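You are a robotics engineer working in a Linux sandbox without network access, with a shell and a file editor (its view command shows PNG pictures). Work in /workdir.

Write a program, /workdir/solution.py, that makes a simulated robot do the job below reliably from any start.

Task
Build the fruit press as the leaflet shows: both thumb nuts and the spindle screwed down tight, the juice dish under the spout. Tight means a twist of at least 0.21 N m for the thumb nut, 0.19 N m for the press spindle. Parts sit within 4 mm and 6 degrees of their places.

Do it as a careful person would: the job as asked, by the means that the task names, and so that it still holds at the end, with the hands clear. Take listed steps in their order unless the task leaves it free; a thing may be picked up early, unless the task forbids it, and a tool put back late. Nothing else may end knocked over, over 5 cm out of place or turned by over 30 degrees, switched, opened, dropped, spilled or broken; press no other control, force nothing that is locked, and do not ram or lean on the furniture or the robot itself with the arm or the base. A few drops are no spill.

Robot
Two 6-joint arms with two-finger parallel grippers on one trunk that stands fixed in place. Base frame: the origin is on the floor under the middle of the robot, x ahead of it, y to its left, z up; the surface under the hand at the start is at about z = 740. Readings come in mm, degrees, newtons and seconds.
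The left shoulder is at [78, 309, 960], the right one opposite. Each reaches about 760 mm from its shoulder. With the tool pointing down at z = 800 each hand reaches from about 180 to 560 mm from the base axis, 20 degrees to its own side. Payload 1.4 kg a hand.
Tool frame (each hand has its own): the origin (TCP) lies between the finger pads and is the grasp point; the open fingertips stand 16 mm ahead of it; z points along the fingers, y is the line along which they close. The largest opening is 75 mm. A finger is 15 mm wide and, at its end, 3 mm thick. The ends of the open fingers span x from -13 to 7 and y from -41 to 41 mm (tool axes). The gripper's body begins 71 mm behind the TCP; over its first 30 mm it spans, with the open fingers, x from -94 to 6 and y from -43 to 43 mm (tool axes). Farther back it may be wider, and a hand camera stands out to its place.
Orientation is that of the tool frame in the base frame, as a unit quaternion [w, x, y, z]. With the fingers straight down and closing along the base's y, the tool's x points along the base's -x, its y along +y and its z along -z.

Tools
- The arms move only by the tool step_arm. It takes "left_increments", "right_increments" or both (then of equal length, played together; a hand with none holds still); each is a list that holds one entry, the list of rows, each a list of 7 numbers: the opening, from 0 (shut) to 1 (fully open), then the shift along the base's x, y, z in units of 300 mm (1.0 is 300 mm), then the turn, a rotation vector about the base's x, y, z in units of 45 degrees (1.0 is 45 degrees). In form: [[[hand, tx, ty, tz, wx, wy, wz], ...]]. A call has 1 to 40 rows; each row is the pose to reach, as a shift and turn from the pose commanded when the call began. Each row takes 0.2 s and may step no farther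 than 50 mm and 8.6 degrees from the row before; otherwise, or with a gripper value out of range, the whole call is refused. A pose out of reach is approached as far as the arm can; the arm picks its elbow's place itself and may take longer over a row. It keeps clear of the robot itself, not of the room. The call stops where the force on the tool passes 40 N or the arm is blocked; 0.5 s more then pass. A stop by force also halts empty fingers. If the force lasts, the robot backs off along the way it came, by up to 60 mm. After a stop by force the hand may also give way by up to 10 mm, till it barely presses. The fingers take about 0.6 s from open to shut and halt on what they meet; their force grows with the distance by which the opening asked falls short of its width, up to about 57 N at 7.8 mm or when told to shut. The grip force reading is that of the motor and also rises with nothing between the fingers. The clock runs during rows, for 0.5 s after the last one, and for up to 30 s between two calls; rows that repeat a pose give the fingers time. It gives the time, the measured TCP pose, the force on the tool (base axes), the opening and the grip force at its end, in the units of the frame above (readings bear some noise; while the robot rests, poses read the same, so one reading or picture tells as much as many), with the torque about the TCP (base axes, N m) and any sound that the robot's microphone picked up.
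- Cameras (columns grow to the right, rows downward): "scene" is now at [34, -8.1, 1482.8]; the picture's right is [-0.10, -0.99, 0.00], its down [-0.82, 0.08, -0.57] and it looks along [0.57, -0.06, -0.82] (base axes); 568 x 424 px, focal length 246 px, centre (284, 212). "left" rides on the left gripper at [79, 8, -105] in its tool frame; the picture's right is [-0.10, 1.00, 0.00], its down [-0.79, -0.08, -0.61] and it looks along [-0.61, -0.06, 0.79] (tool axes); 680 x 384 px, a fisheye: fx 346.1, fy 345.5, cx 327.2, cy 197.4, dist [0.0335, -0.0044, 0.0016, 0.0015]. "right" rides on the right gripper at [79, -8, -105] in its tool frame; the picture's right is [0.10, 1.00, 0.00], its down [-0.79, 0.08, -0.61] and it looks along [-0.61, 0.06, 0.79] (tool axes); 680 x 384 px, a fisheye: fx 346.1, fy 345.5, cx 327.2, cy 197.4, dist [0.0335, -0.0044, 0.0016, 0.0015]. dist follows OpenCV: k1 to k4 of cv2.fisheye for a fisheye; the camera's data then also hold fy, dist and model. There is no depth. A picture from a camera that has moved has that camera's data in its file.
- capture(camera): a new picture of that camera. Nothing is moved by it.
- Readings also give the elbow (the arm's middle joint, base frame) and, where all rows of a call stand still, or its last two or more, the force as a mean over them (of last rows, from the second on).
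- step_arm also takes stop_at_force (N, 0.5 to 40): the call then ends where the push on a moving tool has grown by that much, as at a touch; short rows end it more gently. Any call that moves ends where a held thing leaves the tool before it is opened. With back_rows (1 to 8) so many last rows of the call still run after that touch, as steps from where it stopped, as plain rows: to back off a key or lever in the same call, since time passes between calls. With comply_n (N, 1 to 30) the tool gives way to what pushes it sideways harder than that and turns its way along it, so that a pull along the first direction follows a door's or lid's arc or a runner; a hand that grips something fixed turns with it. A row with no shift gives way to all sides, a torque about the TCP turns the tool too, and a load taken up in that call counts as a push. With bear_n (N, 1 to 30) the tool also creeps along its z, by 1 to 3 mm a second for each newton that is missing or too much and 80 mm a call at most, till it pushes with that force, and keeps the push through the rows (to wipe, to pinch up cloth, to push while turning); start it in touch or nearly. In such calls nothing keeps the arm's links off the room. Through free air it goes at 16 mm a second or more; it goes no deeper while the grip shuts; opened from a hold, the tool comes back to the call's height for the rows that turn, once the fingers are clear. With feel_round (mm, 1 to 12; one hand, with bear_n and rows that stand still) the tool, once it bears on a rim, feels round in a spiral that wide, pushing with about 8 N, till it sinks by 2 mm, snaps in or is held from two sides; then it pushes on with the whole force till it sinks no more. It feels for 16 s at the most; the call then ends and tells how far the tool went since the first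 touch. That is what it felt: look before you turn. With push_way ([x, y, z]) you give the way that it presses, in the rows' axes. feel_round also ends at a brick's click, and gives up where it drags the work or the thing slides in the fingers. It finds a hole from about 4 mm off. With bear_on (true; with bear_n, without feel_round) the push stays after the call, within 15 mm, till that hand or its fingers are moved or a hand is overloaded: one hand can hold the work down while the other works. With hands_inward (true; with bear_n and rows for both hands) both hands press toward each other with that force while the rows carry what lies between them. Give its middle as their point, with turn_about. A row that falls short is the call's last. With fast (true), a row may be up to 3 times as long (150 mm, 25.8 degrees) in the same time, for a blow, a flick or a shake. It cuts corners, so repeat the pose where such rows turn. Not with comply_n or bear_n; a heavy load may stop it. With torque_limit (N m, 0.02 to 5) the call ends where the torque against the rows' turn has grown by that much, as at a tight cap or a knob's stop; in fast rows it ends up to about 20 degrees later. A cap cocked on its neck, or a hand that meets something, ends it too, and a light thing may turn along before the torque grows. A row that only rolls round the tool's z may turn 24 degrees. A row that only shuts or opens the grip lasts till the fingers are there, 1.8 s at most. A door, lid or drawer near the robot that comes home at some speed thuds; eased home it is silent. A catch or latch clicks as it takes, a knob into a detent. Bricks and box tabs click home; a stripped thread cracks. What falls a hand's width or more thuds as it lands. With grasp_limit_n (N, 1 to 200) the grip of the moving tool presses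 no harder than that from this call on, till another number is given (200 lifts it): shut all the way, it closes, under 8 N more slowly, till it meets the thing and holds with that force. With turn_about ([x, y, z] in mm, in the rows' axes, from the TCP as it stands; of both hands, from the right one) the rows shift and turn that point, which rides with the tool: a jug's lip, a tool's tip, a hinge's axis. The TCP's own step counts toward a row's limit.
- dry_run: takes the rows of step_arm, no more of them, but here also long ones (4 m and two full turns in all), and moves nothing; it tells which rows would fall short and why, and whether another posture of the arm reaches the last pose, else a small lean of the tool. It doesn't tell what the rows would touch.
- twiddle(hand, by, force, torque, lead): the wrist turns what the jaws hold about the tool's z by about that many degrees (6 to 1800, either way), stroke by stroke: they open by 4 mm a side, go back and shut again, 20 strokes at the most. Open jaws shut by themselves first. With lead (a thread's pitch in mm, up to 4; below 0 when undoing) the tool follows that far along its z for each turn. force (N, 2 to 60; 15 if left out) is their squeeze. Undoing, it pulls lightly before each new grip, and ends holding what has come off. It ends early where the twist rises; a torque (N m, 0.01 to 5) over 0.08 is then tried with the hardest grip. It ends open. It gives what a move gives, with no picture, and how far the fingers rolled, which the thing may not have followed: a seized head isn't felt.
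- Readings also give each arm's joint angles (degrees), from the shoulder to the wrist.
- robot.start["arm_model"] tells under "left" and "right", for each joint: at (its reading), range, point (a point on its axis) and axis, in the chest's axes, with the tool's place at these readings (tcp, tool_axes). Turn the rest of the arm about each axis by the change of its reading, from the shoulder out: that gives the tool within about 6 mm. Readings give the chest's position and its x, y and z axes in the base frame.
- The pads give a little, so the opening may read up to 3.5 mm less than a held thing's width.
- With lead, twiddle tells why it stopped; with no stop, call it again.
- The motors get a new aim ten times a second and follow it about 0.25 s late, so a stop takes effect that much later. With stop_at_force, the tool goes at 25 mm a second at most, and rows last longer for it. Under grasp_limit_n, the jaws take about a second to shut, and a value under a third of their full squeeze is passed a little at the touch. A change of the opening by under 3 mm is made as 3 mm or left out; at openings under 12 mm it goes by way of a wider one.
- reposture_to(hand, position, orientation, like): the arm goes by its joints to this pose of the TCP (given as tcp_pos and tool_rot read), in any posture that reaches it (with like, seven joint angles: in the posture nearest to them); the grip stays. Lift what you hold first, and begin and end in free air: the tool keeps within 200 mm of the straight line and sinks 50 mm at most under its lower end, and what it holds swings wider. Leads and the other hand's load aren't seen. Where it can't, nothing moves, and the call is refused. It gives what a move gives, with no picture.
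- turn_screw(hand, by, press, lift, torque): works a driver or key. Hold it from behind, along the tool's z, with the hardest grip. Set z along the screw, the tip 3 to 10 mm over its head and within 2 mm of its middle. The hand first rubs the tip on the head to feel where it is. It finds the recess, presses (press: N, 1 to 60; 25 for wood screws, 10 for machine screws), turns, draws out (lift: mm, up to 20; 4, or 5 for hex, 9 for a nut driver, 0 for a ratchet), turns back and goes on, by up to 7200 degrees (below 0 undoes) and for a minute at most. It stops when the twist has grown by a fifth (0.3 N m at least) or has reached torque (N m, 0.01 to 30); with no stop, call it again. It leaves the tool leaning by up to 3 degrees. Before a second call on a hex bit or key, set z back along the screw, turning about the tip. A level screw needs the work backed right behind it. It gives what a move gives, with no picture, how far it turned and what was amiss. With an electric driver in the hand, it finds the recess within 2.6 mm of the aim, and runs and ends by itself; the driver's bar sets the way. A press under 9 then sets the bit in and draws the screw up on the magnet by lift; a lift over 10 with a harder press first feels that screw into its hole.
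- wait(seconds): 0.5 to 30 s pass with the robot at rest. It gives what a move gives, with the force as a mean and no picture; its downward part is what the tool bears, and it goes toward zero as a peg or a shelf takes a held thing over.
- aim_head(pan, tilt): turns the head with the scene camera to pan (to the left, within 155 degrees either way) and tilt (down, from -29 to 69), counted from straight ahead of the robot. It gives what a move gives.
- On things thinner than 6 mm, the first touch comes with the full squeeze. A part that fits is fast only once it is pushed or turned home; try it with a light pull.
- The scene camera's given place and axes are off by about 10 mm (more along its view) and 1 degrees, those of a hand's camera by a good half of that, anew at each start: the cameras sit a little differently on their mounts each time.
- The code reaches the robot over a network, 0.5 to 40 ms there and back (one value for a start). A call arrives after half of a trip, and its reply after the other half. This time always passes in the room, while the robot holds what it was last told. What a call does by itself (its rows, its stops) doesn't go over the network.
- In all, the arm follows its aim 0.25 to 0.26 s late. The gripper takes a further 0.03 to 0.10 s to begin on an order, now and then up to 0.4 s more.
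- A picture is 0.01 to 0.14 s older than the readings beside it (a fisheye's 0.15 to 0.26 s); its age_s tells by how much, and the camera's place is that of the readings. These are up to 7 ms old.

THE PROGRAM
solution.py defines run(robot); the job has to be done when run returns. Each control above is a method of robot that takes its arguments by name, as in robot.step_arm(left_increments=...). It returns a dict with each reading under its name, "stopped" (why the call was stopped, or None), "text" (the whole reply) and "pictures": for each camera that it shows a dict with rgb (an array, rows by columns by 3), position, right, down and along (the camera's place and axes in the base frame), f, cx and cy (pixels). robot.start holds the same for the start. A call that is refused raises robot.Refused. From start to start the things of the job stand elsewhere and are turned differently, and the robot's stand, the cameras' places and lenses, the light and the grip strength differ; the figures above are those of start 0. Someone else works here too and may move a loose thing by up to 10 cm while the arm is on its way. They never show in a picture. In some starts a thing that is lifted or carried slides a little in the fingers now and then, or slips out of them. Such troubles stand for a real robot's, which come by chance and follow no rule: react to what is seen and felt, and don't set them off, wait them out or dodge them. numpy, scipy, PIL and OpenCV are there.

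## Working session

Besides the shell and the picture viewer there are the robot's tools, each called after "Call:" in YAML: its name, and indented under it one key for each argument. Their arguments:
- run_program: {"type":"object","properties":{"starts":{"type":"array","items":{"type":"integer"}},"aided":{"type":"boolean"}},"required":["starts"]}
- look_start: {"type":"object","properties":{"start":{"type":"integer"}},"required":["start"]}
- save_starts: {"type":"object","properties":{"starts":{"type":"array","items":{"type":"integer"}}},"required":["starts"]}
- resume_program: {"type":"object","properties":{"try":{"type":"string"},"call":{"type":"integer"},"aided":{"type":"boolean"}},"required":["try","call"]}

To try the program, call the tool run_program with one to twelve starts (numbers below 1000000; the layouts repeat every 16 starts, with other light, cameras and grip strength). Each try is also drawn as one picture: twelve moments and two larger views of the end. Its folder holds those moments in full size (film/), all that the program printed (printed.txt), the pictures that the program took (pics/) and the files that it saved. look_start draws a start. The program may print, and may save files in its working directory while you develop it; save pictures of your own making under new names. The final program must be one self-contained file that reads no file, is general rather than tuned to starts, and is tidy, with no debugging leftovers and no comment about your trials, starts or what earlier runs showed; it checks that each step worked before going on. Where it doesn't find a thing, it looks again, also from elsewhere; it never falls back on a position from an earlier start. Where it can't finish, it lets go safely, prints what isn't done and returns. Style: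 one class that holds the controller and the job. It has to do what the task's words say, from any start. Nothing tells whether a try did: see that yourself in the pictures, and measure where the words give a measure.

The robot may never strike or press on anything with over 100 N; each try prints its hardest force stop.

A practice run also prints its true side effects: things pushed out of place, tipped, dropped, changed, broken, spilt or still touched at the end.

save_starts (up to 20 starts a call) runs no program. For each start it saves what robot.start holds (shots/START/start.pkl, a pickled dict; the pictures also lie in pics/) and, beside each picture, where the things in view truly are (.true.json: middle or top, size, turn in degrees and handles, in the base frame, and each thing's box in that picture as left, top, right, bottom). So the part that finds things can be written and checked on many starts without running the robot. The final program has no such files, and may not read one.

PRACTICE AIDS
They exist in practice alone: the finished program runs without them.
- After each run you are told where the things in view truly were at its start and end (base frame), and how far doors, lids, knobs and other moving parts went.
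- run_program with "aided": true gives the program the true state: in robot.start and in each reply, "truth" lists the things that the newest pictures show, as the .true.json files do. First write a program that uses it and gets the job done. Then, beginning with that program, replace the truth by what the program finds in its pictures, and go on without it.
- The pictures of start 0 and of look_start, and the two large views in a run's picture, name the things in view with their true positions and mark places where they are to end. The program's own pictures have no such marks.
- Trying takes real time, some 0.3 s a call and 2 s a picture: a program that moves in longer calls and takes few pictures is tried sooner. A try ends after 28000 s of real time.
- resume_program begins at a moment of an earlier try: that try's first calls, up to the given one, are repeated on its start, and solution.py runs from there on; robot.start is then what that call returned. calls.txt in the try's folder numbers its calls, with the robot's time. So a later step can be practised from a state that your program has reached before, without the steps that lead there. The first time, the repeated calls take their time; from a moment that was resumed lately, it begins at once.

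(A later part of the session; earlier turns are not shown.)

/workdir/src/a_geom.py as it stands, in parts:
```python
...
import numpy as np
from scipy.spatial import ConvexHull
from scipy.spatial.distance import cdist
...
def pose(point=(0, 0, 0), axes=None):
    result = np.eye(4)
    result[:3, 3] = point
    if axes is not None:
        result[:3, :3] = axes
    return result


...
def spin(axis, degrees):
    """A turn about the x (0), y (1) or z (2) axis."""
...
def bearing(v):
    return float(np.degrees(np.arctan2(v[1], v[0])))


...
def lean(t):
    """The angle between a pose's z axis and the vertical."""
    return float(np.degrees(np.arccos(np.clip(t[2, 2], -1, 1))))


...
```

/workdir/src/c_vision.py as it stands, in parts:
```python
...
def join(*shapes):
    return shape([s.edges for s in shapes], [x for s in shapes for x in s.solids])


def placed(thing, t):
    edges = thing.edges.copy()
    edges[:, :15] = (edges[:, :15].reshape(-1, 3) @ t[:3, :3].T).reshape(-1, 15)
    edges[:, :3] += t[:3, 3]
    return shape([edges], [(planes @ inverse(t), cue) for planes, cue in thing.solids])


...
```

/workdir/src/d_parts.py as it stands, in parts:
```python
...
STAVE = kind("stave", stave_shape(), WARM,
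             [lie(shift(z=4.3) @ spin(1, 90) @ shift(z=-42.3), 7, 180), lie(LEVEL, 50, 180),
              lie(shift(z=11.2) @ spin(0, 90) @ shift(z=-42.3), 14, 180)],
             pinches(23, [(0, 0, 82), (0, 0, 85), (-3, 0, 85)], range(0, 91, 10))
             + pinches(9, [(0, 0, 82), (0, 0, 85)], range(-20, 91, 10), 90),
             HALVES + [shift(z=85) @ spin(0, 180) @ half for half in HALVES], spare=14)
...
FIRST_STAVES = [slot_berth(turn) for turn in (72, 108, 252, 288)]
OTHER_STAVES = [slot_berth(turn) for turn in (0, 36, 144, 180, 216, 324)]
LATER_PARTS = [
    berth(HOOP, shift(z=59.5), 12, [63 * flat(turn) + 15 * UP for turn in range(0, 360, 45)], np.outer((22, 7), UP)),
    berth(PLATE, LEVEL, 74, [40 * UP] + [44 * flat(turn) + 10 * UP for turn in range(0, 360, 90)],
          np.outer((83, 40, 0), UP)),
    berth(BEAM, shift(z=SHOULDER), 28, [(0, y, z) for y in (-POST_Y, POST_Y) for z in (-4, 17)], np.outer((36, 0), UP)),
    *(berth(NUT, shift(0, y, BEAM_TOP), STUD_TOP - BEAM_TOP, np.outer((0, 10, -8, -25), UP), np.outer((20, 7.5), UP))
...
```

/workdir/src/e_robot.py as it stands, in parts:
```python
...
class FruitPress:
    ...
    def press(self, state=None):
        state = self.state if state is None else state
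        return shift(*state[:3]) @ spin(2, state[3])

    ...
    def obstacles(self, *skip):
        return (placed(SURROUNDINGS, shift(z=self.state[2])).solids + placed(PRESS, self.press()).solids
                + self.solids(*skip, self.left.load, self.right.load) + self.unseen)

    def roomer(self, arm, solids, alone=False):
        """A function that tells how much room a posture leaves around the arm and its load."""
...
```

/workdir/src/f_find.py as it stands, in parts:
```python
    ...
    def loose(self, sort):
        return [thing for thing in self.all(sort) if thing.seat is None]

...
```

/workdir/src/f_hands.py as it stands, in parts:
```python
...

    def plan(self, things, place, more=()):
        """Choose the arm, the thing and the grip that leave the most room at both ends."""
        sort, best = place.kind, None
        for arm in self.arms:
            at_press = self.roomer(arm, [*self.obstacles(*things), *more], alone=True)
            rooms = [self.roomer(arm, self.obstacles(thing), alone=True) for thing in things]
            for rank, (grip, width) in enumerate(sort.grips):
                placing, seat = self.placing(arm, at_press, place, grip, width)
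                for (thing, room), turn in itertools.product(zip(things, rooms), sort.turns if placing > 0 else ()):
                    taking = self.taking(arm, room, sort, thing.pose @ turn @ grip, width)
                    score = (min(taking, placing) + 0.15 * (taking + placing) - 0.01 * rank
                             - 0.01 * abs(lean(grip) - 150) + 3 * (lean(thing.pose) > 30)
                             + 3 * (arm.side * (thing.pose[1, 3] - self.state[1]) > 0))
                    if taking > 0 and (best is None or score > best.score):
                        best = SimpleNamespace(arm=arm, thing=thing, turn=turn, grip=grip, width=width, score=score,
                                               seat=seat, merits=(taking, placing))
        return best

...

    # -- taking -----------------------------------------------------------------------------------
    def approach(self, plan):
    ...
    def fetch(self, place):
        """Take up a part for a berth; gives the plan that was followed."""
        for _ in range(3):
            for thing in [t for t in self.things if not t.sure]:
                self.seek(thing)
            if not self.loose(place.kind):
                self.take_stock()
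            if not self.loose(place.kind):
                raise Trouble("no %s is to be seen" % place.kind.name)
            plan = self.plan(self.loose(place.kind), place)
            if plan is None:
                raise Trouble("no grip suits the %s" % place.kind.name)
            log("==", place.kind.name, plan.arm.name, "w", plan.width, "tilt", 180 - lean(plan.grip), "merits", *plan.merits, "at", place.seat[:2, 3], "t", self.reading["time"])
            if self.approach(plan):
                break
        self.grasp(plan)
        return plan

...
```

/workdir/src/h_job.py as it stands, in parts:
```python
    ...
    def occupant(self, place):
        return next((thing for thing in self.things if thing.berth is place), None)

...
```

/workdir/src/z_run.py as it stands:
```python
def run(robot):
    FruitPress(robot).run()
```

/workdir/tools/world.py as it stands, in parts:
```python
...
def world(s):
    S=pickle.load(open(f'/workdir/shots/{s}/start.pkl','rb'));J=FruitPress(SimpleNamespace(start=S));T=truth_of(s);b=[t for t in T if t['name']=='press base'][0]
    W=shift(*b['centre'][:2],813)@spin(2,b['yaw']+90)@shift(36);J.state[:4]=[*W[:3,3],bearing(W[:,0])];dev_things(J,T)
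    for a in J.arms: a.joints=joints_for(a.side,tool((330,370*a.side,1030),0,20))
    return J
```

```bash
cd /workdir && cat src/c_vision.py
```

```text
# ---------------------------------------------------------------------------
# Shapes: edge samples for matching, convex solids for hiding and for clearance
# ---------------------------------------------------------------------------
ANY, GREEN, BRIGHT, ORANGE, YELLOW, DARK, GREY, WOOD = range(8)
CUES = np.array([[0, 0, 0], [-1.6, 1.6, 0], [.33, .34, .33], [1.2, .2, -1.1], [.3, .7, -1.1],
                 [-.33, -.34, -.33], [-1.5, 0, 1.9], [1.6, -1.9, 0]], np.float32)


def samples(points, tangents, inward, face_a, face_b, cue, crease):
    """Rows of point, tangent, side where the cue is high, two face normals, cue, crease."""
    count = len(points)
    parts = [np.broadcast_to(p, (count, 3)) for p in (points, tangents, inward, face_a, face_b)]
    return np.hstack(parts + [np.full((count, 1), cue), np.full((count, 1), crease)])


def line(a, b, inward, face_a, face_b, cue, crease=1, gap=5.0):
    a, b = np.asarray(a, float), np.asarray(b, float)
    count = max(1, int(round(np.linalg.norm(b - a) / gap)))
    along = (np.arange(count)[:, None] + 0.5) / count
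    return samples(a + along * (b - a), unit(b - a), inward, face_a, face_b, cue, crease)


def circle(centre, radius, cue, count=24, face=UP, inside=True):
    """A level circle on a face, with the cue high inside or outside it."""
    out = np.array([flat(360 * (k + 0.5) / count) for k in range(count)])
    return shape([samples(centre + radius * out, np.cross(UP, out), -out if inside else out, face, face, cue, 1)])


def shape(edges=(), solids=()):
    return SimpleNamespace(edges=np.vstack([np.zeros((0, 17)), *edges]), solids=list(solids))


def solid(corners, cue=ANY):
    """The planes of the corners' hull, and of its bounding box, which keeps the distance from sharp edges true."""
    ways = np.vstack([np.eye(3), -np.eye(3)])
    bounds = np.column_stack([ways, -(np.asarray(corners) @ ways.T).max(axis=0)])
    return np.unique(np.vstack([ConvexHull(corners).equations, bounds]).round(6) + 0.0, axis=0), cue


def join(*shapes):
    return shape([s.edges for s in shapes], [x for s in shapes for x in s.solids])


def placed(thing, t):
    edges = thing.edges.copy()
    edges[:, :15] = (edges[:, :15].reshape(-1, 3) @ t[:3, :3].T).reshape(-1, 15)
    edges[:, :3] += t[:3, 3]
    return shape([edges], [(planes @ inverse(t), cue) for planes, cue in thing.solids])


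def prism(outline, low, high, cue, creases=False, gap=5.0, taper=1.0):
    """An upright convex prism; with creases the edges inside its outline count as well."""
    outline = np.asarray(outline, float)
    foot = np.column_stack([outline * taper, np.full(len(outline), float(low))])
    head = np.column_stack([outline, np.full(len(outline), float(high))])
    walls = unit(np.cross(np.roll(head, -1, 0) - head, head - foot))
    edges = []
    for k, wall in enumerate(walls):
        if cue is not None:
            edges += [line(head[k], head[k + 1 - len(head)], -wall - UP, wall, UP, cue, 0, gap),
                      line(foot[k], foot[k + 1 - len(foot)], UP - wall, wall, -UP, cue, 0, gap),
                      line(foot[k], head[k], -wall - walls[k - 1], wall, walls[k - 1], cue, 0, gap)]
        if creases:
            edges += [line(head[k], head[k + 1 - len(head)], -wall, wall, UP, cue, 1, 2 * gap),
                      line(foot[k], head[k], wall, wall, walls[k - 1], cue, 1, 2 * gap)]
    return shape(edges, [solid(np.vstack([foot, head]), ANY if cue is None else cue)])


def rectangle(x0, x1, y0, y1):
    return np.array([(x0, y0), (x1, y0), (x1, y1), (x0, y1)], float)


def outline_of(corners, height):
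    """The two ends of each side of a level polygon, and the way inward from it."""
    corners = np.column_stack([corners, np.full(len(corners), float(height))])
    return [(a, b, unit(np.cross(UP, b - a))) for a, b in zip(corners, np.roll(corners, -1, 0))]


def box(x0, x1, y0, y1, low, high, cue, **options):
    return prism(rectangle(x0, x1, y0, y1), low, high, cue, **options)


def polygon(radius, sides):
    return radius * np.array([flat(360 * (k + 0.5) / sides)[:2] for k in range(sides)])


def cylinder(radius, low, high, cue, at=(0, 0), sides=24, **options):
    outline = polygon(radius * 2 / (1 + np.cos(np.pi / sides)), sides)
    return placed(prism(outline, low, high, cue, **options), shift(*at))


def stacked(solids):
    planes = np.vstack([p for p, _ in solids]).astype(np.float32)
    return planes, np.cumsum([0] + [len(p) for p, _ in solids[:-1]])


def crossings(solids, eye, points, grow):
    """Where the rays from eye (0) to points (1) enter and leave each solid."""
    planes, starts = stacked(solids)
    slope = (points - eye).astype(np.float32) @ planes[:, :3].T
    slope[np.abs(slope) < 1e-6] = 1e-6
    at = (grow - planes[:, :3] @ eye - planes[:, 3]).astype(np.float32) / slope
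    enter = np.maximum.reduceat(np.where(slope < 0, at, -np.inf), starts, axis=1)
    leave = np.minimum.reduceat(np.where(slope > 0, at, np.inf), starts, axis=1)
    return enter, leave


def hidden(solids, balls, eye, points):
    """Which points the solids or the balls hide from the eye."""
    way, centres = points - eye, balls[:, :3] - eye
    length = np.linalg.norm(way, axis=1, keepdims=True)
    along = way / length @ centres.T
    nearest = np.clip(along, 0, length)
    squares = (centres ** 2).sum(axis=1) - 2 * along * nearest + nearest ** 2
    result = (squares < (balls[:, 3] + 1.0) ** 2).any(axis=1)
    if solids and len(points):
        enter, leave = crossings(solids, eye, points, 1.0)
        result |= ((enter < leave) & (enter < 1) & (leave > 0)).any(axis=1)
    return result


def gaps(stack, balls):
    """The distance of each ball from the nearest of the stacked solids."""
    planes, starts = stack
    heights = balls[:, :3].astype(np.float32) @ planes[:, :3].T + planes[:, 3]
    return np.maximum.reduceat(heights, starts, axis=1).min(axis=1) - balls[:, 3]


# ---------------------------------------------------------------------------
# Pictures: projection and the fitting of shapes to edges
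# ---------------------------------------------------------------------------
def make_view(picture, place):
    rgb = np.asarray(picture["rgb"], np.float32)
    lens = [picture["f"], picture.get("fy", picture["f"]), picture["cx"], picture["cy"]]
    return SimpleNamespace(rgb=rgb, soft=cv2.GaussianBlur(rgb, (0, 0), 0.7), place=place,
                           lens=np.array(lens, float), dist=picture.get("dist"), slopes={},
                           cover=np.zeros((0, 4)))


def project(view, points):
    local = (points - view.place[:3, 3]) @ view.place[:3, :3]
    if view.dist is None:
        scale = 1 / np.maximum(local[..., 2], 1e-3)
    else:
        radius = np.hypot(local[..., 0], local[..., 1]) + 1e-9
        angle = np.arctan2(radius, local[..., 2])
        scale = angle * np.polyval([*view.dist[::-1], 1], np.minimum(angle, 1.4) ** 2) / radius
    return local[..., :2] * scale[..., None] * view.lens[:2] + view.lens[2:]


def rays(view, pixels):
    plane = (np.asarray(pixels, float) - view.lens[2:]) / view.lens[:2]
    radius = np.linalg.norm(plane, axis=-1, keepdims=True) + 1e-9
    angle = np.arctan(radius)
    if view.dist is not None:
        for _ in range(5):
            angle = radius / np.polyval([*view.dist[::-1], 1], angle ** 2)
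    local = np.concatenate([plane / radius * np.sin(angle), np.cos(angle)], axis=-1)
    return local @ view.place[:3, :3].T


def on_level(view, pixels, height):
    """The points at that height which the pixels show."""
    way, eye = rays(view, pixels), view.place[:3, 3]
    return eye + way * (height - eye[2]) / np.minimum(way[..., 2:], -0.02)


def in_picture(view, pixels, margin=4):
    size = np.array(view.rgb.shape[1::-1])
    return ((pixels > margin) & (pixels < size - 1 - margin)).all(axis=-1)


def pick(image, pixels):
    grid = np.asarray(pixels, np.float32).reshape(len(pixels), -1, 2)
    values = cv2.remap(image, grid, None, cv2.INTER_LINEAR, borderMode=cv2.BORDER_REPLICATE)
    return values.reshape(*pixels.shape[:-1], *image.shape[2:])


def visible_edges(view, thing, t, others=()):
    """Indices of the edge samples of a thing at pose t that the view shows."""
    eye = apply(inverse(t), view.place[:3, 3])
    edges = thing.edges
    towards = unit(eye - edges[:, :3])
    front_a = (towards * edges[:, 9:12]).sum(1) > 0
    front_b = (towards * edges[:, 12:15]).sum(1) > 0
    index = np.flatnonzero(np.where(edges[:, 16] > 0, front_a & front_b, front_a ^ front_b))
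    index = index[np.abs((towards[index] * edges[index, 3:6]).sum(1)) < 0.97]
    index = index[in_picture(view, project(view, apply(t, edges[index, :3])))]
    if thing.solids and len(index):
        inward = edges[index, 6:9]
        inward = unit(inward - towards[index] * (inward * towards[index]).sum(1, keepdims=True))
        near = edges[index, :3] + towards[index] * 2.5 - inward * 0.8 * (edges[index, 16:] == 0)
        enter, leave = crossings(thing.solids, eye, near, -0.4)
        hit, cues = enter < leave, np.array([cue for _, cue in thing.solids])
        alike = (cues == edges[index, 15:16]) & (cues != ANY) & (edges[index, 16:] == 0)
        index = index[~(hit & ((enter < 1) | alike)).any(axis=1)]
    points = apply(t, edges[index, :3] + towards[index] * 3)
    return index[~hidden(others, view.cover, view.place[:3, 3], points)]


def edge_frames(view, edges, t):
    """Pixels of edge samples, and their normals pointing to where the cue is high."""
    here = project(view, apply(t, edges[:, :3]))
    along = unit(project(view, apply(t, edges[:, :3] + 0.2 * edges[:, 3:6])) - here)
    across = along[:, ::-1] * [1, -1]
    inward = project(view, apply(t, edges[:, :3] + 0.2 * edges[:, 6:9])) - here
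    return here, across * np.where((across * inward).sum(1) < 0, -1, 1)[:, None]


def contrast(slope, inside, level, cues):
    """How strongly colour slopes answer their cues; 0.5 is a clear edge.

    Wood takes so many shades that any edge counts which has its hue on the inside.
    """
    cues = cues.astype(int)[:, None]
    value, size = np.einsum("nkc,nc->nk", slope, CUES[cues[:, 0]]), np.sqrt((slope ** 2).mean(axis=2)) * 0.8
    value = np.where(cues == ANY, size, value)
    if (cues == ORANGE).any():
        hue = (inside[..., 0] - inside[..., 2]) / (np.abs(inside.mean(axis=2)) + 15)
        value = np.where(cues == ORANGE, size * np.clip((hue - 0.25) / 0.15, 0, 1), value)
    value = np.maximum(value, 0) / (level + 25.0)
    return value / (value + 0.03)


def edge_peaks(view, pixels, normals, cues, reach):
    """Offsets and strengths of the edges that cross each normal."""
    steps = np.arange(-reach - 2, reach + 5, dtype=np.float32)
    grid = pixels[:, None] + steps[:, None] * normals[:, None]
    beside = normals[:, None, ::-1] * [1.3, -1.3]
    profile = sum(pick(view.soft, grid + k * beside) for k in (-1, 0, 1)) / 3
    level = profile.mean(axis=(1, 2))[:, None]
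    strength = contrast((profile[:, 2:-2] - profile[:, :-4]) / 2, profile[:, 4:], level, cues)
    raw = strength / (1 - strength)
    left, middle, right = raw[:, :-2], raw[:, 1:-1], raw[:, 2:]
    peak = (middle > left) & (middle >= right) & (strength[:, 1:-1] > 0.2)
    fine = 0.5 * (left - right) / np.minimum(left + right - 2 * middle, -1e-9)
    return steps[2:-4] + np.where(peak, fine, 0), np.where(peak, strength[:, 1:-1], 0)


def pixel_rates(view, points, origin):
    """Pixel motion of points for each of the six entries of a step about origin."""
    here = project(view, points)
    rates = np.stack([(project(view, points + 0.05 * e) - here) / 0.05 for e in np.eye(3)], axis=2)
    turning = np.radians(np.cross(np.eye(3)[None], (points - origin)[:, None]))
    return np.concatenate([rates, np.einsum("nij,nkj->nik", rates, turning)], axis=2)


def match_edges(view, thing, t, others, reach):
    index = visible_edges(view, thing, t, others)
    if len(index) < 3:
        return None
    edges = thing.edges[index]
    pixels, normals = edge_frames(view, edges, t)
    places, strengths = edge_peaks(view, pixels, normals, edges[:, 15], reach)
    rates = np.einsum("ni,nij->nj", normals, pixel_rates(view, apply(t, edges[:, :3]), t[:3, 3]))
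    return SimpleNamespace(view=view, index=index, pixels=pixels, normals=normals, places=places,
                           strengths=strengths, rates=rates)


def nearest_peaks(match, expected, width):
    miss = match.places - expected[:, None]
    merit = match.strengths ** 2 / (1 + (miss / width) ** 2) ** 2
    best = np.arange(len(miss)), merit.argmax(axis=1)
    return miss[best], merit[best], match.strengths[best]


def fit(views, thing, start, spread, others=(), reach=6, prior=None):
    """Move a thing's pose until its edges lie on those in the views.

    spread is the covariance of the pose around prior (start, if left out). The result has
    the pose, its covariance, and the share and the count of edge samples that were found.
    """
    prior = start if prior is None else prior
    stiffness = np.linalg.inv(spread)
    t, result = start, SimpleNamespace(pose=start, spread=spread, share=0.0, count=0, matches=[])
    for widths in ((reach * .7, reach * .5, reach * .35, reach * .25), (2, 1.5, 1.2, 1), (1, .9, .9)):
        matches = [match_edges(v, thing, t, others, int(np.ceil(widths[0] / .7)) + 1) for v in views]
        matches = [m for m in matches if m]
        if not matches:
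            break
        step, pull = np.zeros(6), offset(t, prior)
        for width in widths:
            normal, push, found = stiffness.copy(), stiffness @ (pull - step), []
            for m in matches:
                miss, merit, strength = nearest_peaks(m, m.rates @ step, max(width, 0.9))
                weight = merit * 3 / (1 + len(miss) / 60)
                normal += m.rates.T @ (m.rates * weight[:, None])
                push += m.rates.T @ (miss * weight)
                found.append((np.abs(miss) < 1.2) & (strength > 0.3))
            step += np.linalg.solve(normal, push)
        t, found = nudge(t, step), np.concatenate(found)
        result = SimpleNamespace(pose=t, spread=np.linalg.inv(normal), share=found.mean(),
                                 count=int(found.sum()), matches=matches)
    return result


def gradients(view, blur):
    """Colour slopes along columns and rows, and the colour, after blurring."""
    if blur not in view.slopes:
        smooth = cv2.GaussianBlur(view.rgb, (0, 0), blur)
        view.slopes[blur] = (*(cv2.Sobel(smooth, -1, 1 - k, k) * blur / 6.5 for k in (0, 1)), smooth)
    return view.slopes[blur]


def search(view, thing, start, steps, others=(), gap=1.7, most=160):
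    """How well the thing's edges are found after each of the steps from start, gap pixels apart."""
    index = visible_edges(view, thing, start, others)
    if len(index) < 6:
        return np.zeros(len(steps))
    edges = thing.edges[index[np.linspace(0, len(index) - 1, min(most, len(index))).astype(int)]]
    _, normals = edge_frames(view, edges, start)
    arms = edges[:, :3] @ start[:3, :3].T
    turns = Rotation.from_rotvec(steps[:, 3:], degrees=True).as_matrix()
    grid = project(view, ((arms @ turns.transpose(0, 2, 1)).transpose(1, 0, 2) + start[:3, 3] + steps[:, :3]))
    across, down, smooth = gradients(view, max(1.3, round(0.45 * gap)))
    slope = pick(across, grid) * normals[:, :1, None] + pick(down, grid) * normals[:, 1:, None]
    colour = pick(smooth, grid)
    merit = contrast(slope, colour + slope, colour.mean(axis=2), edges[:, 15])
    return np.where(in_picture(view, grid, 1), merit, 0.15).mean(axis=0)


def locate(views, thing, start, spread, others=(), tries=3):
    """As fit, but first search the whole range that spread allows, from coarse to fine."""
    best, centre, scope = None, start, spread
    for _ in range(3):
        match = next(filter(None, (match_edges(v, thing, centre, others, 1) for v in views)), None)
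        if match is None:
            return best or fit(views, thing, start, spread, others)
        root = np.linalg.cholesky(scope)
        _, sizes, ways = np.linalg.svd(match.rates @ root / np.sqrt(len(match.rates)), full_matrices=False)
        gap = 1.7
        while np.prod(2 * np.floor(2.8 * sizes / gap) + 1) > 12000:
            gap *= 1.1
        ticks = [np.arange(-n, n + 1) * gap / max(s, 1e-6) for s, n in zip(sizes, np.floor(2.8 * sizes / gap))]
        draws = np.array(list(itertools.product(*ticks)))
        draws = draws[np.linalg.norm(draws, axis=1) < 3.2]
        steps = draws @ ways @ root.T
        merit = np.mean([search(v, thing, centre, steps, others, gap) for v in views], axis=0)
        merit -= 0.002 * (draws ** 2).sum(axis=1)
        for _ in range(tries * (1 + (gap > 2.5))):
            if merit.max() > -1:
                top = merit.argmax()
                result = fit(views, thing, nudge(centre, steps[top]), spread, others, 3 + gap, start)
                best = result if best is None or result.share > best.share else best
                merit[np.linalg.norm((draws - draws[top]) * sizes, axis=1) < 1.8 * gap] = -2
        if gap < 2.2:
            break
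        root = root @ ways.T * np.minimum(1, 0.55 * gap / np.maximum(sizes, 1e-6))
        centre, scope = best.pose, root @ root.T
    return best


def given_place(picture):
    axes = np.column_stack([picture["right"], picture["down"], picture["along"]])
    return pose(picture["position"], Rotation.from_matrix(axes).as_matrix())




# ---------------------------------------------------------------------------
# The table from above: where to start fitting
# ---------------------------------------------------------------------------
CELL = 3.0
GRID = np.stack(np.meshgrid(np.arange(120, 780, CELL), np.arange(-750, 750, CELL), indexing="ij"), axis=-1)
IN_REACH = np.linalg.norm(np.abs(GRID) - (60, 300), axis=2) < 650


def clear_pixels(view, solids, height):
    """A picture that is 1 where neither the robot nor the solids hide the level at that height."""
    rows, columns = view.rgb.shape[:2]
    pixels = np.stack(np.meshgrid(np.arange(2, columns, 5), np.arange(2, rows, 5)), axis=-1)
    lines = np.array_split(on_level(view, pixels.reshape(-1, 2), height), 8)
    clear = ~np.concatenate([hidden(solids, view.cover * (1, 1, 1, 1.2), view.place[:3, 3], p) for p in lines])
    return cv2.erode(cv2.resize(np.float32(clear.reshape(pixels.shape[:2])), (columns, rows)), np.ones((5, 5)))


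def top_view(views, masks, height, tint):
    """How much of a tint (weights for the logarithms of red, green and blue) each cell has, and whether it is seen."""
    points, (total, weight) = np.insert(GRID, 2, height, axis=2), np.zeros((2, *GRID.shape[:2]))
    for view, mask in zip(views, masks):
        pixels, way = project(view, points), points - view.place[:3, 3]
        distance = np.linalg.norm(way, axis=2)
        seen = in_picture(view, pixels) & (pick(mask, pixels) > 0.9) & (way[..., 2] < -0.4 * distance)
        if seen.any():
            value = np.log(pick(view.soft, pixels) + 8) @ tint
            total += seen * (value - np.median(value[seen])) / distance ** 3
            weight += seen / distance ** 3
    return np.float32(total / (weight + 1e-20)), np.float32(weight > 0)


def section(thing, t, height):
    """The ways to the cells round the origin, and how far they are outside a thing's cut at that height."""
    reach = CELL * (np.linalg.norm(apply(t, thing.edges[:, :3])[:, :2], axis=1).max() // CELL + 6)
    ways = np.stack(np.meshgrid(*[np.arange(-reach, reach + 1, CELL)] * 2, indexing="ij"), axis=-1)
    balls = np.insert(ways.reshape(-1, 2), [2, 2], [height, 0], axis=1)
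    outside = (gaps(stacked(placed(thing, t).solids), balls) > 0).reshape(ways.shape[:2])
    return ways, CELL * np.subtract(*(cv2.distanceTransform(np.uint8(p), cv2.DIST_L2, 3) for p in (outside, ~outside)))


def spots(value, seen, thing, lie, count):
    """The merits and the places on the floor at which a thing stands out most from all round it."""
    def mean(part):
        kernel = np.float32(part / part.sum())
        share = cv2.filter2D(seen, -1, kernel, borderType=cv2.BORDER_CONSTANT)
        return cv2.filter2D(value, -1, kernel, borderType=cv2.BORDER_CONSTANT) / np.where(share > 0.2, share, np.nan), share

    size = np.linalg.norm(apply(lie.pose, thing.edges[:, :3])[:, :2], axis=1).max()
    best, yaws = np.zeros((2, *value.shape))
    for yaw in np.arange(0, lie.span, min(np.degrees(7 / size), 20)):
        ways, gap = section(thing, spin(2, yaw) @ lie.pose, lie.level)
        inside, share = mean((gap < 0) & (gap > -16))
        sides, shares = zip(*(mean((gap > 4) & (gap < 13) & (ways @ flat(yaw + turn)[:2] > 0.7 * np.linalg.norm(ways, axis=2)))
                              for turn in range(0, 360, 90)))
        contrasts = np.nan_to_num(inside - sides, nan=0.05)
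        merit = share * (np.mean(contrasts * shares, axis=0) + 2 * contrasts.min(axis=0)) / 3 * IN_REACH
        best, yaws = np.maximum(best, merit), np.where(merit > best, yaw, yaws)
    found = []
    for _ in range(count):
        top = np.unravel_index(best.argmax(), best.shape)
        found.append((best[top], shift(*GRID[top]) @ spin(2, yaws[top])))
        best[np.linalg.norm(GRID - GRID[top], axis=2) < np.clip(0.7 * size, 22, 150)] = 0
    return found
```

```bash
cd /workdir && cat tools/devlib.py dev/common.py dev/full.py tools/mk.py tools/world.py /tmp/p1.py tools/sv.py
```

```text
import pickle,time,traceback
np.set_printoptions(precision=2,suppress=True,linewidth=170)
LOGF=[];SHOTS=[];T0=time.time()
def log(*a):
    LOGF.append(' '.join(('%.2f'%x if isinstance(x,(float,np.floating)) else str(x)) for x in a))
def keep(J,view,tag,thing=None):
    SHOTS.append(dict(tag=tag,arm=view.arm.name,rgb=view.rgb.astype(np.uint8),place=view.place.copy(),lens=view.lens,dist=view.dist,cover=view.cover.astype(np.float32),press=J.press(),hand=J.hand(view.arm),
        kind=thing and thing.kind.name,held=thing and J.where(thing),things=[(t.kind.name,J.where(t)) for t in J.things if t is not thing and t.pose is not None]));LOGF[-1:]=[''.join(LOGF[-1:])+' #%d'%(len(SHOTS)-1)]
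def finish():
    open('out.txt','w').write('\n'.join(LOGF)+'\n')
    if SHOTS: pickle.dump(SHOTS,open('shots.pkl','wb'))
def guarded(f):
    def run(robot):
        try: f(robot)
        except Exception: log(traceback.format_exc());print(traceback.format_exc()[-600:])
        finally: log('real %.0f'%(time.time()-T0));finish()
    return run
def truths(robot):
    T=robot.capture(camera='scene')['truth'];return T['things'] if isinstance(T,dict) else T
KINDS={k.name:k for k in (STAVE,HOOP,PLATE,BEAM,DISH,NUT,SPINDLE,RACK,TRAY,LEAFLET,CADDY)}
def dev_things(J,T):
    d=J.press()@shift(-36);b=[t for t in T if t['name']=='press base'][0];S=shift(*(d[:2,3]-b['centre'][:2]),J.state[2]-813)
    M={'beech stave':STAVE,'steel hoop':HOOP,'pressing plate':PLATE,'cross beam':BEAM,'juice dish':DISH,'thumb nut':NUT};J.things=[]
    for t in T:
        if t['name'] in M: J.things.append(new_thing(M[t['name']],S@shift(*t['centre'][:2],t['foot_top_z'][0])@spin(2,t['yaw']+90)))
    st=[t for t in J.things if t.kind is STAVE];c=np.mean([t.pose[:3,3] for t in st],0)
    J.things.append(new_thing(RACK,pose(c,st[0].pose[:3,:3])@shift(-85.5,0,-5)))
    p=J.things[-1].pose[:3,3];q=J.press()[:3,3]
    J.things.append(new_thing(LEAFLET,shift(q[0]+140,q[1],740)))
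def of(J,k): return [t for t in J.things if t.kind is k]
def state_of(J,a): return 'F',np.array(J.reading[a.name+'_contact_force']),'T',np.array(J.reading[a.name+'_ft_torque']),'w',J.reading[a.name+'_opening'],J.reading[a.name+'_grasp_force']
class Counter:
    def __init__(s,r): s.r=r;s.n=0;s.start=r.start;s.Refused=r.Refused
    def __getattr__(s,k):
        def f(**a):
            s.n+=1;r=getattr(s.r,k)(**a)
            if k!='capture':
                x=[l for l in r['text'].split('\n') if l.strip() and 'allow a turn' not in l and not l.startswith(('time:','left_','right_','chest','head pan','truth'))]
                if x or r['stopped']: log('   [%d %s stopped=%s] '%(s.n,k,r['stopped'])+' | '.join(x)[:400])
            return r
        return f
CHECKS={};BERTHS=FIRST_STAVES+OTHER_STAVES+LATER_PARTS
def check(J,name):
    "checkpoint for resume"
    A=[{**a.__dict__,'load':None if a.load is None else [t is a.load for t in J.things].index(True)} for a in J.arms]
    CHECKS[name]=dict(n=J.robot.n,state=J.state.copy(),spread=J.spread.copy(),arms=pickle.loads(pickle.dumps(A)),surveys=J.surveys,things=[({**t.__dict__,'kind':t.kind.name,'shape':None,'berth':t.berth and [t.berth is b for b in BERTHS].index(True)}) for t in J.things])
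    log('CHECK',name,'call',J.robot.n,'t',J.reading['time']);pickle.dump(CHECKS,open('checks.pkl','wb'))
def restore(robot):
    import base64,zlib
    C=pickle.loads(zlib.decompress(base64.b64decode(SAVED)));J=FruitPress.__new__(FruitPress);J.robot=Counter(robot);J.robot.n=C['n'];J.state,J.spread=C['state'],C['spread']
    J.unseen=[];J.surveys=C.get('surveys',1);J.things=[SimpleNamespace(**{'sure':True,**t,'kind':KINDS[t['kind']],'shape':KINDS[t['kind']].shape,'berth':None if t.get('berth') is None else BERTHS[t['berth']]}) for t in C['things']]
    J.left,J.right=J.arms=[SimpleNamespace(**{'burden':0.,'rests':5,'width':0.,**a,'load':None if a['load'] is None else J.things[a['load']]}) for a in C['arms']];J.note(J.robot.wait(seconds=.5));return J
def doubt(J,a):
    f=lambda s:inverse(J.press(s))@J.held(a,s);o=f(J.state);R=np.column_stack([offset(o,f(J.state+.01*e))*100 for e in np.eye(48)]);return np.sqrt(np.diag(R@J.spread@R.T))[:3]
def true_in_press(J,names=None,cam='scene'):
    T=J.robot.capture(camera=cam).get('truth');T=(T['things'] if isinstance(T,dict) else T) or []
    b=[t for t in T if t['name']=='press base']
    if not b: return 'no truth'
    b=b[0];W=inverse(shift(*b['centre'][:2],813)@spin(2,b['yaw']+90)@shift(35))
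    return '; '.join('%s %s t%s'%(t['name'].split()[-1],apply(W,t['centre']).round(1),t.get('tilt')) for t in T if t['name']!='press base' and (t['name'].split()[-1] in names if names else t['name']!='beech stave'))
DEVHOOK=None
def get(J,things,seat,path):
    p=J.plan(things,seat,path)
    log('==',p.thing.kind.name,p.arm.name,'w',p.width,'tilt',180-lean(p.grip),'merits',*p.merits,'t',J.reading['time'])
    J.take(p);return p
def begin(robot):
    J=FruitPress(Counter(robot));J.find_press();T=truths(J.robot);dev_things(J,T);L,Rr=J.arms
    J.calibrate(Rr);J.park(Rr);J.calibrate(L);J.things=[];dev_things(J,T)
    log(J.state[:6],J.state[6:42].reshape(-1,6))
    staves=of(J,STAVE);rack=of(J,RACK)[0]
    STAND=stave_shape(POCKET_DEPTH)
    v=J.go_look(L,[t.pose[:3,3]+50*UP for t in staves],330,0,35,skip=staves)
    f=locate([v],join(*[placed(STAND,p) for p in POCKETS]),rack.pose,scatter(8,8,1.5,.3,.3,1.5));log('rack',f.share,offset(rack.pose,f.pose));rack.pose=f.pose
    for t,p in zip(staves,POCKETS): t.pose=rack.pose@p
    check(J,'cal')
    return J
def add_right_things(J,nut2,spin_mid,spin_yaw):
    n=of(J,NUT)[0];S=n.pose[:3,3]-(395,-308,745)
    J.things.append(new_thing(NUT,shift(nut2[0]+S[0],nut2[1]+S[1],n.pose[2,3])))
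def reads(J,a): return 'hand',offset(J.press(),J.hand(a))[:3],'q',a.joints,*state_of(J,a)
def tru(J,names,cam):
    T=J.robot.capture(camera=cam).get('truth');T=(T['things'] if isinstance(T,dict) else T) or []
    return [t for t in T if t['name'].split()[-1] in names]
@guarded
def run(robot):
    J=FruitPress(Counter(robot));J.run();log('END',J.reading['time'])
# mk.py [dev_script [run checkpoint]] : solution.py = src parts + tools/devlib.py + dev script ; no arg = final
import sys,glob,pickle,base64,zlib,os
s=''.join(open(f).read().rstrip('\n')+('\n\n' if os.path.basename(f)[0]>='e' else '\n\n\n') for f in sorted(glob.glob('/workdir/src/[a-y]_*.py')))
if len(sys.argv)>1:
    s+='\n'+open('/workdir/tools/devlib.py').read()+'\n'+open('/workdir/dev/common.py').read()+'\n'+open(sys.argv[1]).read()
    if len(sys.argv)>2:
        d=glob.glob('/workdir/runs/'+sys.argv[2]+'*')[0];C=pickle.load(open(d+'/checks.pkl','rb'))[sys.argv[3]];print('resume',os.path.basename(d),'call',C['n'])
        s+='\nSAVED=%r\n'%base64.b64encode(zlib.compress(pickle.dumps(C)))
else: s=s.rstrip('\n')+'\n\n\n'+open('/workdir/src/z_run.py').read()
open('/workdir/solution.py','w').write(s);compile(s,'solution.py','exec');print(s.count('\n'),'lines')
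exec(open('/workdir/tools/dv.py').read());exec(open('/workdir/tools/devlib.py').read())
def truth_of(s):
    T={}
    for c in ['scene','right','left']:
        for t in json.load(open(f'/workdir/shots/{s}/pics/000_{c}.true.json'))['things']: T[(t['name'],tuple(t['centre']))]=t
    return list(T.values())
def world(s):
    S=pickle.load(open(f'/workdir/shots/{s}/start.pkl','rb'));J=FruitPress(SimpleNamespace(start=S));T=truth_of(s);b=[t for t in T if t['name']=='press base'][0]
    W=shift(*b['centre'][:2],813)@spin(2,b['yaw']+90)@shift(36);J.state[:4]=[*W[:3,3],bearing(W[:,0])];dev_things(J,T)
    for a in J.arms: a.joints=joints_for(a.side,tool((330,370*a.side,1030),0,20))
    return J
exec(open('/workdir/tools/world.py').read())
for s in eval(sys.argv[1]):
    J=world(s);out=[];t0=time.time()
    for slots in (FIRST_STAVES,OTHER_STAVES):
        for b in J.slot_order(slots):
            p=J.plan(J.loose(STAVE),b);turn=round(bearing(b.seat[:,3]))%360
            out.append('%d:%s'%(turn,p and '%s%d/%.0f/%.0f'%(p.arm.name[0],round(180-lean(p.grip)),*p.merits)))
            th=p.thing if p else J.loose(STAVE)[0];th.seat=b.seat
    for b in LATER_PARTS[:5]:
        th=J.loose(b.kind)
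        if not th: th=[new_thing(b.kind,shift(400,-350,745))];J.things+=th
        p=J.plan(th,b);out.append('%s:%s'%(b.kind.name[-4:],p and '%s%d/%.0f/%.0f'%(p.arm.name[0],round(180-lean(p.grip)),*p.merits)));th[0].seat=b.seat
    print(s,' '.join(out),'%.0fs'%(time.time()-t0),flush=True)
# sv.py run idx-list scale cols [crop radius mm-free]
exec(open('/workdir/tools/world.py').read())
S=pickle.load(open(glob.glob('runs/'+sys.argv[1]+'*/shots.pkl')[0],'rb'));ims=[]
if len(sys.argv)<3: print([(i,s['tag'],s['arm'][0]) for i,s in enumerate(S)]);sys.exit()
for k in eval(sys.argv[2]):
    s=S[k];v=shot_view(s);it=[(PRESS,s['press'])]
    if s.get('held') is not None: it.append((KINDS[s['kind']].shape,s['held']))
    R=int(sys.argv[5]) if len(sys.argv)>5 else 0;crop=None
    if R: c=np.clip(project(v,it[-1][1][:3,3]),(R,min(R,192)),(680-R,max(384-R,192)));crop=(c[0]-R,c[1]-R,c[0]+R,c[1]+R)
    oth=[x for n,t in s['things'] for x in placed(KINDS[n].shape,t).solids]
    ims.append(draw(v,it if not os.environ.get('RAW') else [],float(sys.argv[3]),crop,oth,text='%d %s'%(k,s['tag'])))
sheet(ims,int(sys.argv[4]))
```

```bash
cd /workdir && cat > /tmp/p2.py <<'EOF'
exec(open('/workdir/tools/world.py').read())
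for s in eval(sys.argv[1]):
    J=world(s);print('layout',s,J.state[:4],[tuple(t.pose[:2,3].round()) for t in J.loose(STAVE)][::9])
    for b in FIRST_STAVES+OTHER_STAVES:
        ring=[x for o in FIRST_STAVES+OTHER_STAVES if o is not b and (b in OTHER_STAVES if False else any(b is q for q in OTHER_STAVES) or any(o is q for q in FIRST_STAVES)) for x in placed(STAVE.shape,J.press()@o.seat).solids]
        row=[]
        for t in J.loose(STAVE):
            p=J.plan([t],b,ring);row.append('-' if p is None else '%s%d/%.0f/%.0f'%(p.arm.name[0],round(180-lean(p.grip)),*p.merits))
        print(round(bearing(b.seat[:,3]))%360,' '.join('%9s'%r for r in row),flush=True)
EOF
cat tools/dv.py | head -20; (python /tmp/p2.py "[6]" > /tmp/o6.txt & python /tmp/p2.py "[14]" > /tmp/o14.txt; wait); cat /tmp/o6.txt /tmp/o14.txt
```

```text
# dev utilities on top of src/
import pickle,json,time,sys,glob,os
for _f in sorted(['x']): exec(compile(''.join(open(f).read()+'\n' for f in sorted(glob.glob('/workdir/src/[a-y]_*.py'))),'src','exec'))
np.set_printoptions(precision=2,suppress=True,linewidth=170)
def given(c):
    R=np.array([c['right'],c['down'],c['along']],float).T;u,_,v=np.linalg.svd(R);return pose(c['position'],u@v)
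def tcp(r,h): q=r[h+'_tool_rot'];return pose(r[h+'_tcp_pos'],Rotation.from_quat([*q[1:],q[0]]).as_matrix())
def draw(view,items,sc=2,crop=None,others=(),text=''):
    im=cv2.resize(np.clip(view.rgb,0,255).astype(np.uint8)[:,:,::-1],None,fx=sc,fy=sc,interpolation=cv2.INTER_CUBIC).copy()
    for k,(th,t) in enumerate(items):
        m=match_edges(view,th,t,others,3)
        if m is None: continue
        miss,merit,st=nearest_peaks(m,np.zeros(len(m.index)),1)
        for u,e,s_ in zip(m.pixels,miss,st):
            c=(0,255,255) if abs(e)<1.2 and s_>.3 else (255,0,255)
            cv2.circle(im,tuple(((u+.5)*sc*16-8).round().astype(int).tolist()),int(9*max(1,sc/2)),c,-1,cv2.LINE_AA,4)
    if crop is not None: x0,y0,x1,y1=[int(v*sc) for v in crop];im=im[max(y0,0):y1,max(x0,0):x1]
    if view.dist is not None: im=im[::-1,::-1].copy()
    cv2.putText(im,text,(4,14),0,.5,(255,0,0),1)
    return im
layout 6 [502.76  27.8  813.    84.  ] [(np.float64(576.0), np.float64(420.0)), (np.float64(516.0), np.float64(219.0))]
72   l30/7/2   l30/7/2   l30/7/2   l30/7/2   l30/7/2   l20/5/5   l20/5/5   l20/5/5   l20/5/5   l20/5/5
108   l30/7/2   l30/7/2   l30/7/2   l30/7/2   l30/7/2   l20/7/7   l20/7/7   l20/6/7   l20/6/7   l20/7/7
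252   l30/7/1   l30/7/1   l30/7/1   l30/7/1   l30/7/1   l30/7/1   l30/7/1   l30/7/1   l30/7/1   l30/7/1
288   l30/7/1   l30/7/1   l30/7/1   l30/7/1   l30/7/1   l40/7/6   l40/6/6   l30/7/1   l40/4/6   l40/7/6
0   l40/7/3   l40/7/3   l40/7/3   l40/7/3   l40/7/3   l20/7/7   l20/7/7   l20/5/7   l20/6/7   l20/7/7
36   l40/7/3   l40/7/3   l40/7/3   l40/7/3   l40/7/3   l20/7/7   l20/7/7   l20/5/7   l20/6/7   l20/7/7
144         -         -         -         -         -   l20/7/7   l20/7/7   l20/5/7   l20/6/7   l20/7/7
180   l70/7/2   l70/7/2   l70/7/2   l70/7/2   l70/7/2   l30/7/6   l30/6/6   l30/4/5   l30/6/5   l30/7/6
216   l30/7/1   l30/7/1   l30/7/1   l30/7/1   l30/7/1   l30/7/1   l30/7/1   l30/7/1   l30/7/1   l30/7/1
324   l70/7/2   l70/7/2   l70/7/2   l70/7/2   l70/7/2   l30/7/6   l30/6/6   l30/4/5   l30/6/5   l30/7/6
layout 14 [521.86  14.14 813.     5.  ] [(np.float64(568.0), np.float64(410.0)), (np.float64(503.0), np.float64(210.0))]
72   l40/0/6         -         -         -         -   l30/7/6   l30/7/6   l30/5/6   l30/7/6   l30/7/6
108   l30/7/2   l30/7/2   l30/7/2   l30/7/2   l30/7/2   l30/7/6   l30/7/6   l20/6/5   l30/6/6   l30/7/6
252   l70/7/2   l70/7/2   l70/7/2   l70/7/2   l70/7/2   l40/7/6   l40/7/6   l30/5/5   l30/7/5   l40/7/6
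288   l70/7/2   l70/7/2   l70/7/2   l70/7/2   l70/7/2   l60/7/1   l40/7/1   l40/7/1   l40/7/1   l60/6/1
0   l70/7/2   l70/7/2   l70/7/2   l70/7/2   l70/7/2   l60/7/1   l40/7/1   l40/7/1   l40/7/1   l60/6/1
36   l70/7/2   l70/7/2   l70/7/2   l70/7/2   l70/7/2   l40/7/6   l40/7/6   l30/5/5   l30/7/5   l40/7/6
144   l40/7/3   l40/7/3   l40/7/3   l40/7/3   l40/7/3   l40/7/3   l40/7/3   l40/7/3   l40/7/3   l40/7/3
180   l40/7/3   l40/7/3   l40/7/3   l40/7/3   l40/7/3   l30/7/6   l30/7/6   l20/6/5   l30/6/6   l30/7/6
216   l40/0/6         -         -         -         -   l30/7/6   l30/7/6   l30/5/5   l30/6/6   l30/7/6
324   l70/7/2   l70/7/2   l70/7/2   l70/7/2   l70/7/2   l60/7/1   l40/7/1   l40/7/1   l40/7/1   l60/6/1
```

```bash
cd /workdir && python - <<'EOF'
import re
p='src/f_hands.py';s=open(p).read()
a=s.index('    def plan(self, things, place, more=()):');b=s.index('    # -- taking ---')
new='''    def plans(self, things, place, takings, more=()):
        """For each thing the arm and the grip that leave the most room at both ends, or None."""
        sort, best = place.kind, [None] * len(things)
        for arm in self.arms:
            at_press = self.roomer(arm, [*self.obstacles(*things), *more], alone=True)
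            rooms = [self.roomer(arm, self.obstacles(thing), alone=True) for thing in things]
            for rank, (grip, width) in enumerate(sort.grips):
                placing, seat = self.placing(arm, at_press, place, grip, width)
                for (k, thing), (n, turn) in itertools.product(enumerate(things), enumerate(sort.turns * (placing > 0))):
                    if (arm.side, rank, k, n) not in takings:
                        takings[arm.side, rank, k, n] = self.taking(arm, rooms[k], sort, thing.pose @ turn @ grip, width)
                    taking = takings[arm.side, rank, k, n]
                    score = (min(taking, placing) + 0.15 * (taking + placing) - 0.01 * rank
                             - 0.01 * abs(lean(grip) - 150) + 3 * (lean(thing.pose) > 30)
                             + 3 * (arm.side * (thing.pose[1, 3] - self.state[1]) > 0))
                    if taking > 0 and (best[k] is None or score > best[k].score):
                        best[k] = SimpleNamespace(arm=arm, thing=thing, turn=turn, grip=grip, width=width, score=score,
                                                  seat=seat, room=placing, merits=(taking, placing))
        return best

    def neighbours(self, place):
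        """The solids of the staves that will stand beside a stave's slot."""
        return [s for turn in (-72, -36, 36, 72) if place.kind is STAVE
                for s in placed(STAVE.shape, self.press() @ spin(2, turn) @ place.seat).solids]

    def plan(self, place):
        """Choose a part for a berth, and how to take it, so that the other berths can still be filled."""
        things, takings = self.loose(place.kind), {}
        plans = self.plans(things, place, takings)
        worth = [[3 * plan.score if plan else -1000 for plan in plans]]
        for later in BERTHS:
            if later.kind is place.kind and later is not place and self.occupant(later) is None:
                worth.append([p.score if p else -30 for p in self.plans(things, later, takings, self.neighbours(later))])
        return plans[linear_sum_assignment(worth[:len(things)], maximize=True)[1][0]]

    def slot_order(self, slots):
        """The slots that would be hardest to reach among their neighbours come first, then the far ones."""
        def ease(slot):
            plans = self.plans(self.loose(STAVE), slot, takings, self.neighbours(slot))
            room = max([plan.room for plan in plans if plan], default=0)
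            return min(room, 3) - 0.001 * (self.press() @ slot.seat)[0, 3]
        takings = {}
        return sorted(slots, key=ease)

'''
s=s[:a]+new+s[b:]
s=s.replace("plan = self.plan(self.loose(place.kind), place)","plan = self.plan(place)")
s=s.replace("enumerate(sort.turns * (placing > 0))","enumerate(sort.turns if placing > 0 else ())")
open(p,'w').write(s)
p='src/a_geom.py';s=open(p).read()
s=s.replace("from scipy.spatial import ConvexHull","from scipy.optimize import linear_sum_assignment\nfrom scipy.spatial import ConvexHull");open(p,'w').write(s)
p='src/d_parts.py';s=open(p).read()
s=s.rstrip('\n')+"\nBERTHS = FIRST_STAVES + OTHER_STAVES + LATER_PARTS\n";open(p,'w').write(s)
EOF
sed -i 's/^CHECKS={};BERTHS=.*/CHECKS={}/' tools/devlib.py
cat > /tmp/p1.py <<'EOF'
exec(open('/workdir/tools/world.py').read())
for s in eval(sys.argv[1]):
    J=world(s);out=[];t0=time.time()
    for slots in (FIRST_STAVES,OTHER_STAVES):
        for b in J.slot_order(slots):
            p=J.plan(b);turn=round(bearing(b.seat[:,3]))%360
            out.append('%d:%s'%(turn,p and '%s%d/%.0f/%.0f'%(p.arm.name[0],round(180-lean(p.grip)),*p.merits)))
            th=p.thing if p else J.loose(STAVE)[0];th.seat=b.seat;th.berth=b
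    print(s,' '.join(out),'%.0fs'%(time.time()-t0),flush=True)
EOF
export OMP_NUM_THREADS=1 OPENBLAS_NUM_THREADS=1; (python /tmp/p1.py "[6,0,2,4,5]" > /tmp/o6.txt & python /tmp/p1.py "[14,1,3,7,9]" > /tmp/o14.txt; wait); cat /tmp/o6.txt /tmp/o14.txt
```

```text
6 252:l40/7/7 288:l40/7/6 72:l20/7/7 108:l20/7/7 216:l30/7/1 324:l30/6/6 0:l20/6/7 180:l70/7/2 36:l40/7/3 144:l20/5/7 20s
0 288:l50/7/3 72:l40/7/7 252:l40/7/6 108:l40/6/6 0:l50/7/7 324:l70/7/2 144:l40/7/3 36:l40/3/6 216:l30/4/5 180:l40/7/3 18s
2 288:l50/7/3 72:l30/7/7 108:l30/7/6 252:l40/7/6 0:l50/7/7 324:l70/7/2 144:l40/7/3 36:l40/4/6 216:l30/5/5 180:l40/7/3 17s
4 288:l40/7/7 72:l30/7/7 252:l40/7/6 108:l30/7/6 0:l50/7/7 324:r50/7/4 36:l30/7/6 216:l30/7/6 144:l40/7/6 180:l30/7/6 25s
5 108:l50/7/7 72:r70/7/7 252:l30/7/7 288:l30/7/6 144:l70/7/7 36:r40/7/6 180:l30/7/6 0:l60/7/6 216:l40/7/3 324:l40/7/6 23s
14 288:l40/7/7 72:l30/7/7 252:l40/7/6 108:l30/7/6 324:l70/7/2 144:l40/7/3 0:l70/7/2 36:l30/7/5 216:l30/5/5 180:l40/7/3 17s
1 288:l50/7/3 72:l40/7/7 108:l40/7/6 252:l40/6/6 0:l50/7/7 324:l70/7/2 144:l40/7/3 36:l40/5/6 216:l30/4/5 180:l40/7/3 18s
3 288:l40/7/7 72:l30/7/7 108:l20/7/7 252:l30/7/6 324:l30/7/1 144:l40/7/3 0:l60/7/6 36:l30/7/6 216:l20/7/7 180:l20/7/7 26s
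7 288:l40/7/7 72:l30/7/7 108:l20/7/7 252:l30/7/6 324:l30/7/1 144:l40/7/3 0:l50/7/6 36:l30/7/6 216:l30/7/6 180:l20/7/7 24s
9 288:l40/7/7 72:l30/7/7 252:l40/7/6 108:l30/7/6 324:l70/7/2 144:l40/7/3 0:l50/4/6 36:l30/6/6 216:l30/5/5 180:l40/7/3 21s
```

```bash
cd /workdir && df -h . | tail -1 && du -sh runs && python tools/mk.py dev/full.py
```

```text
/dev/vda        252G  2.9G   79G   4% /
1.3G	runs
1838 lines
```

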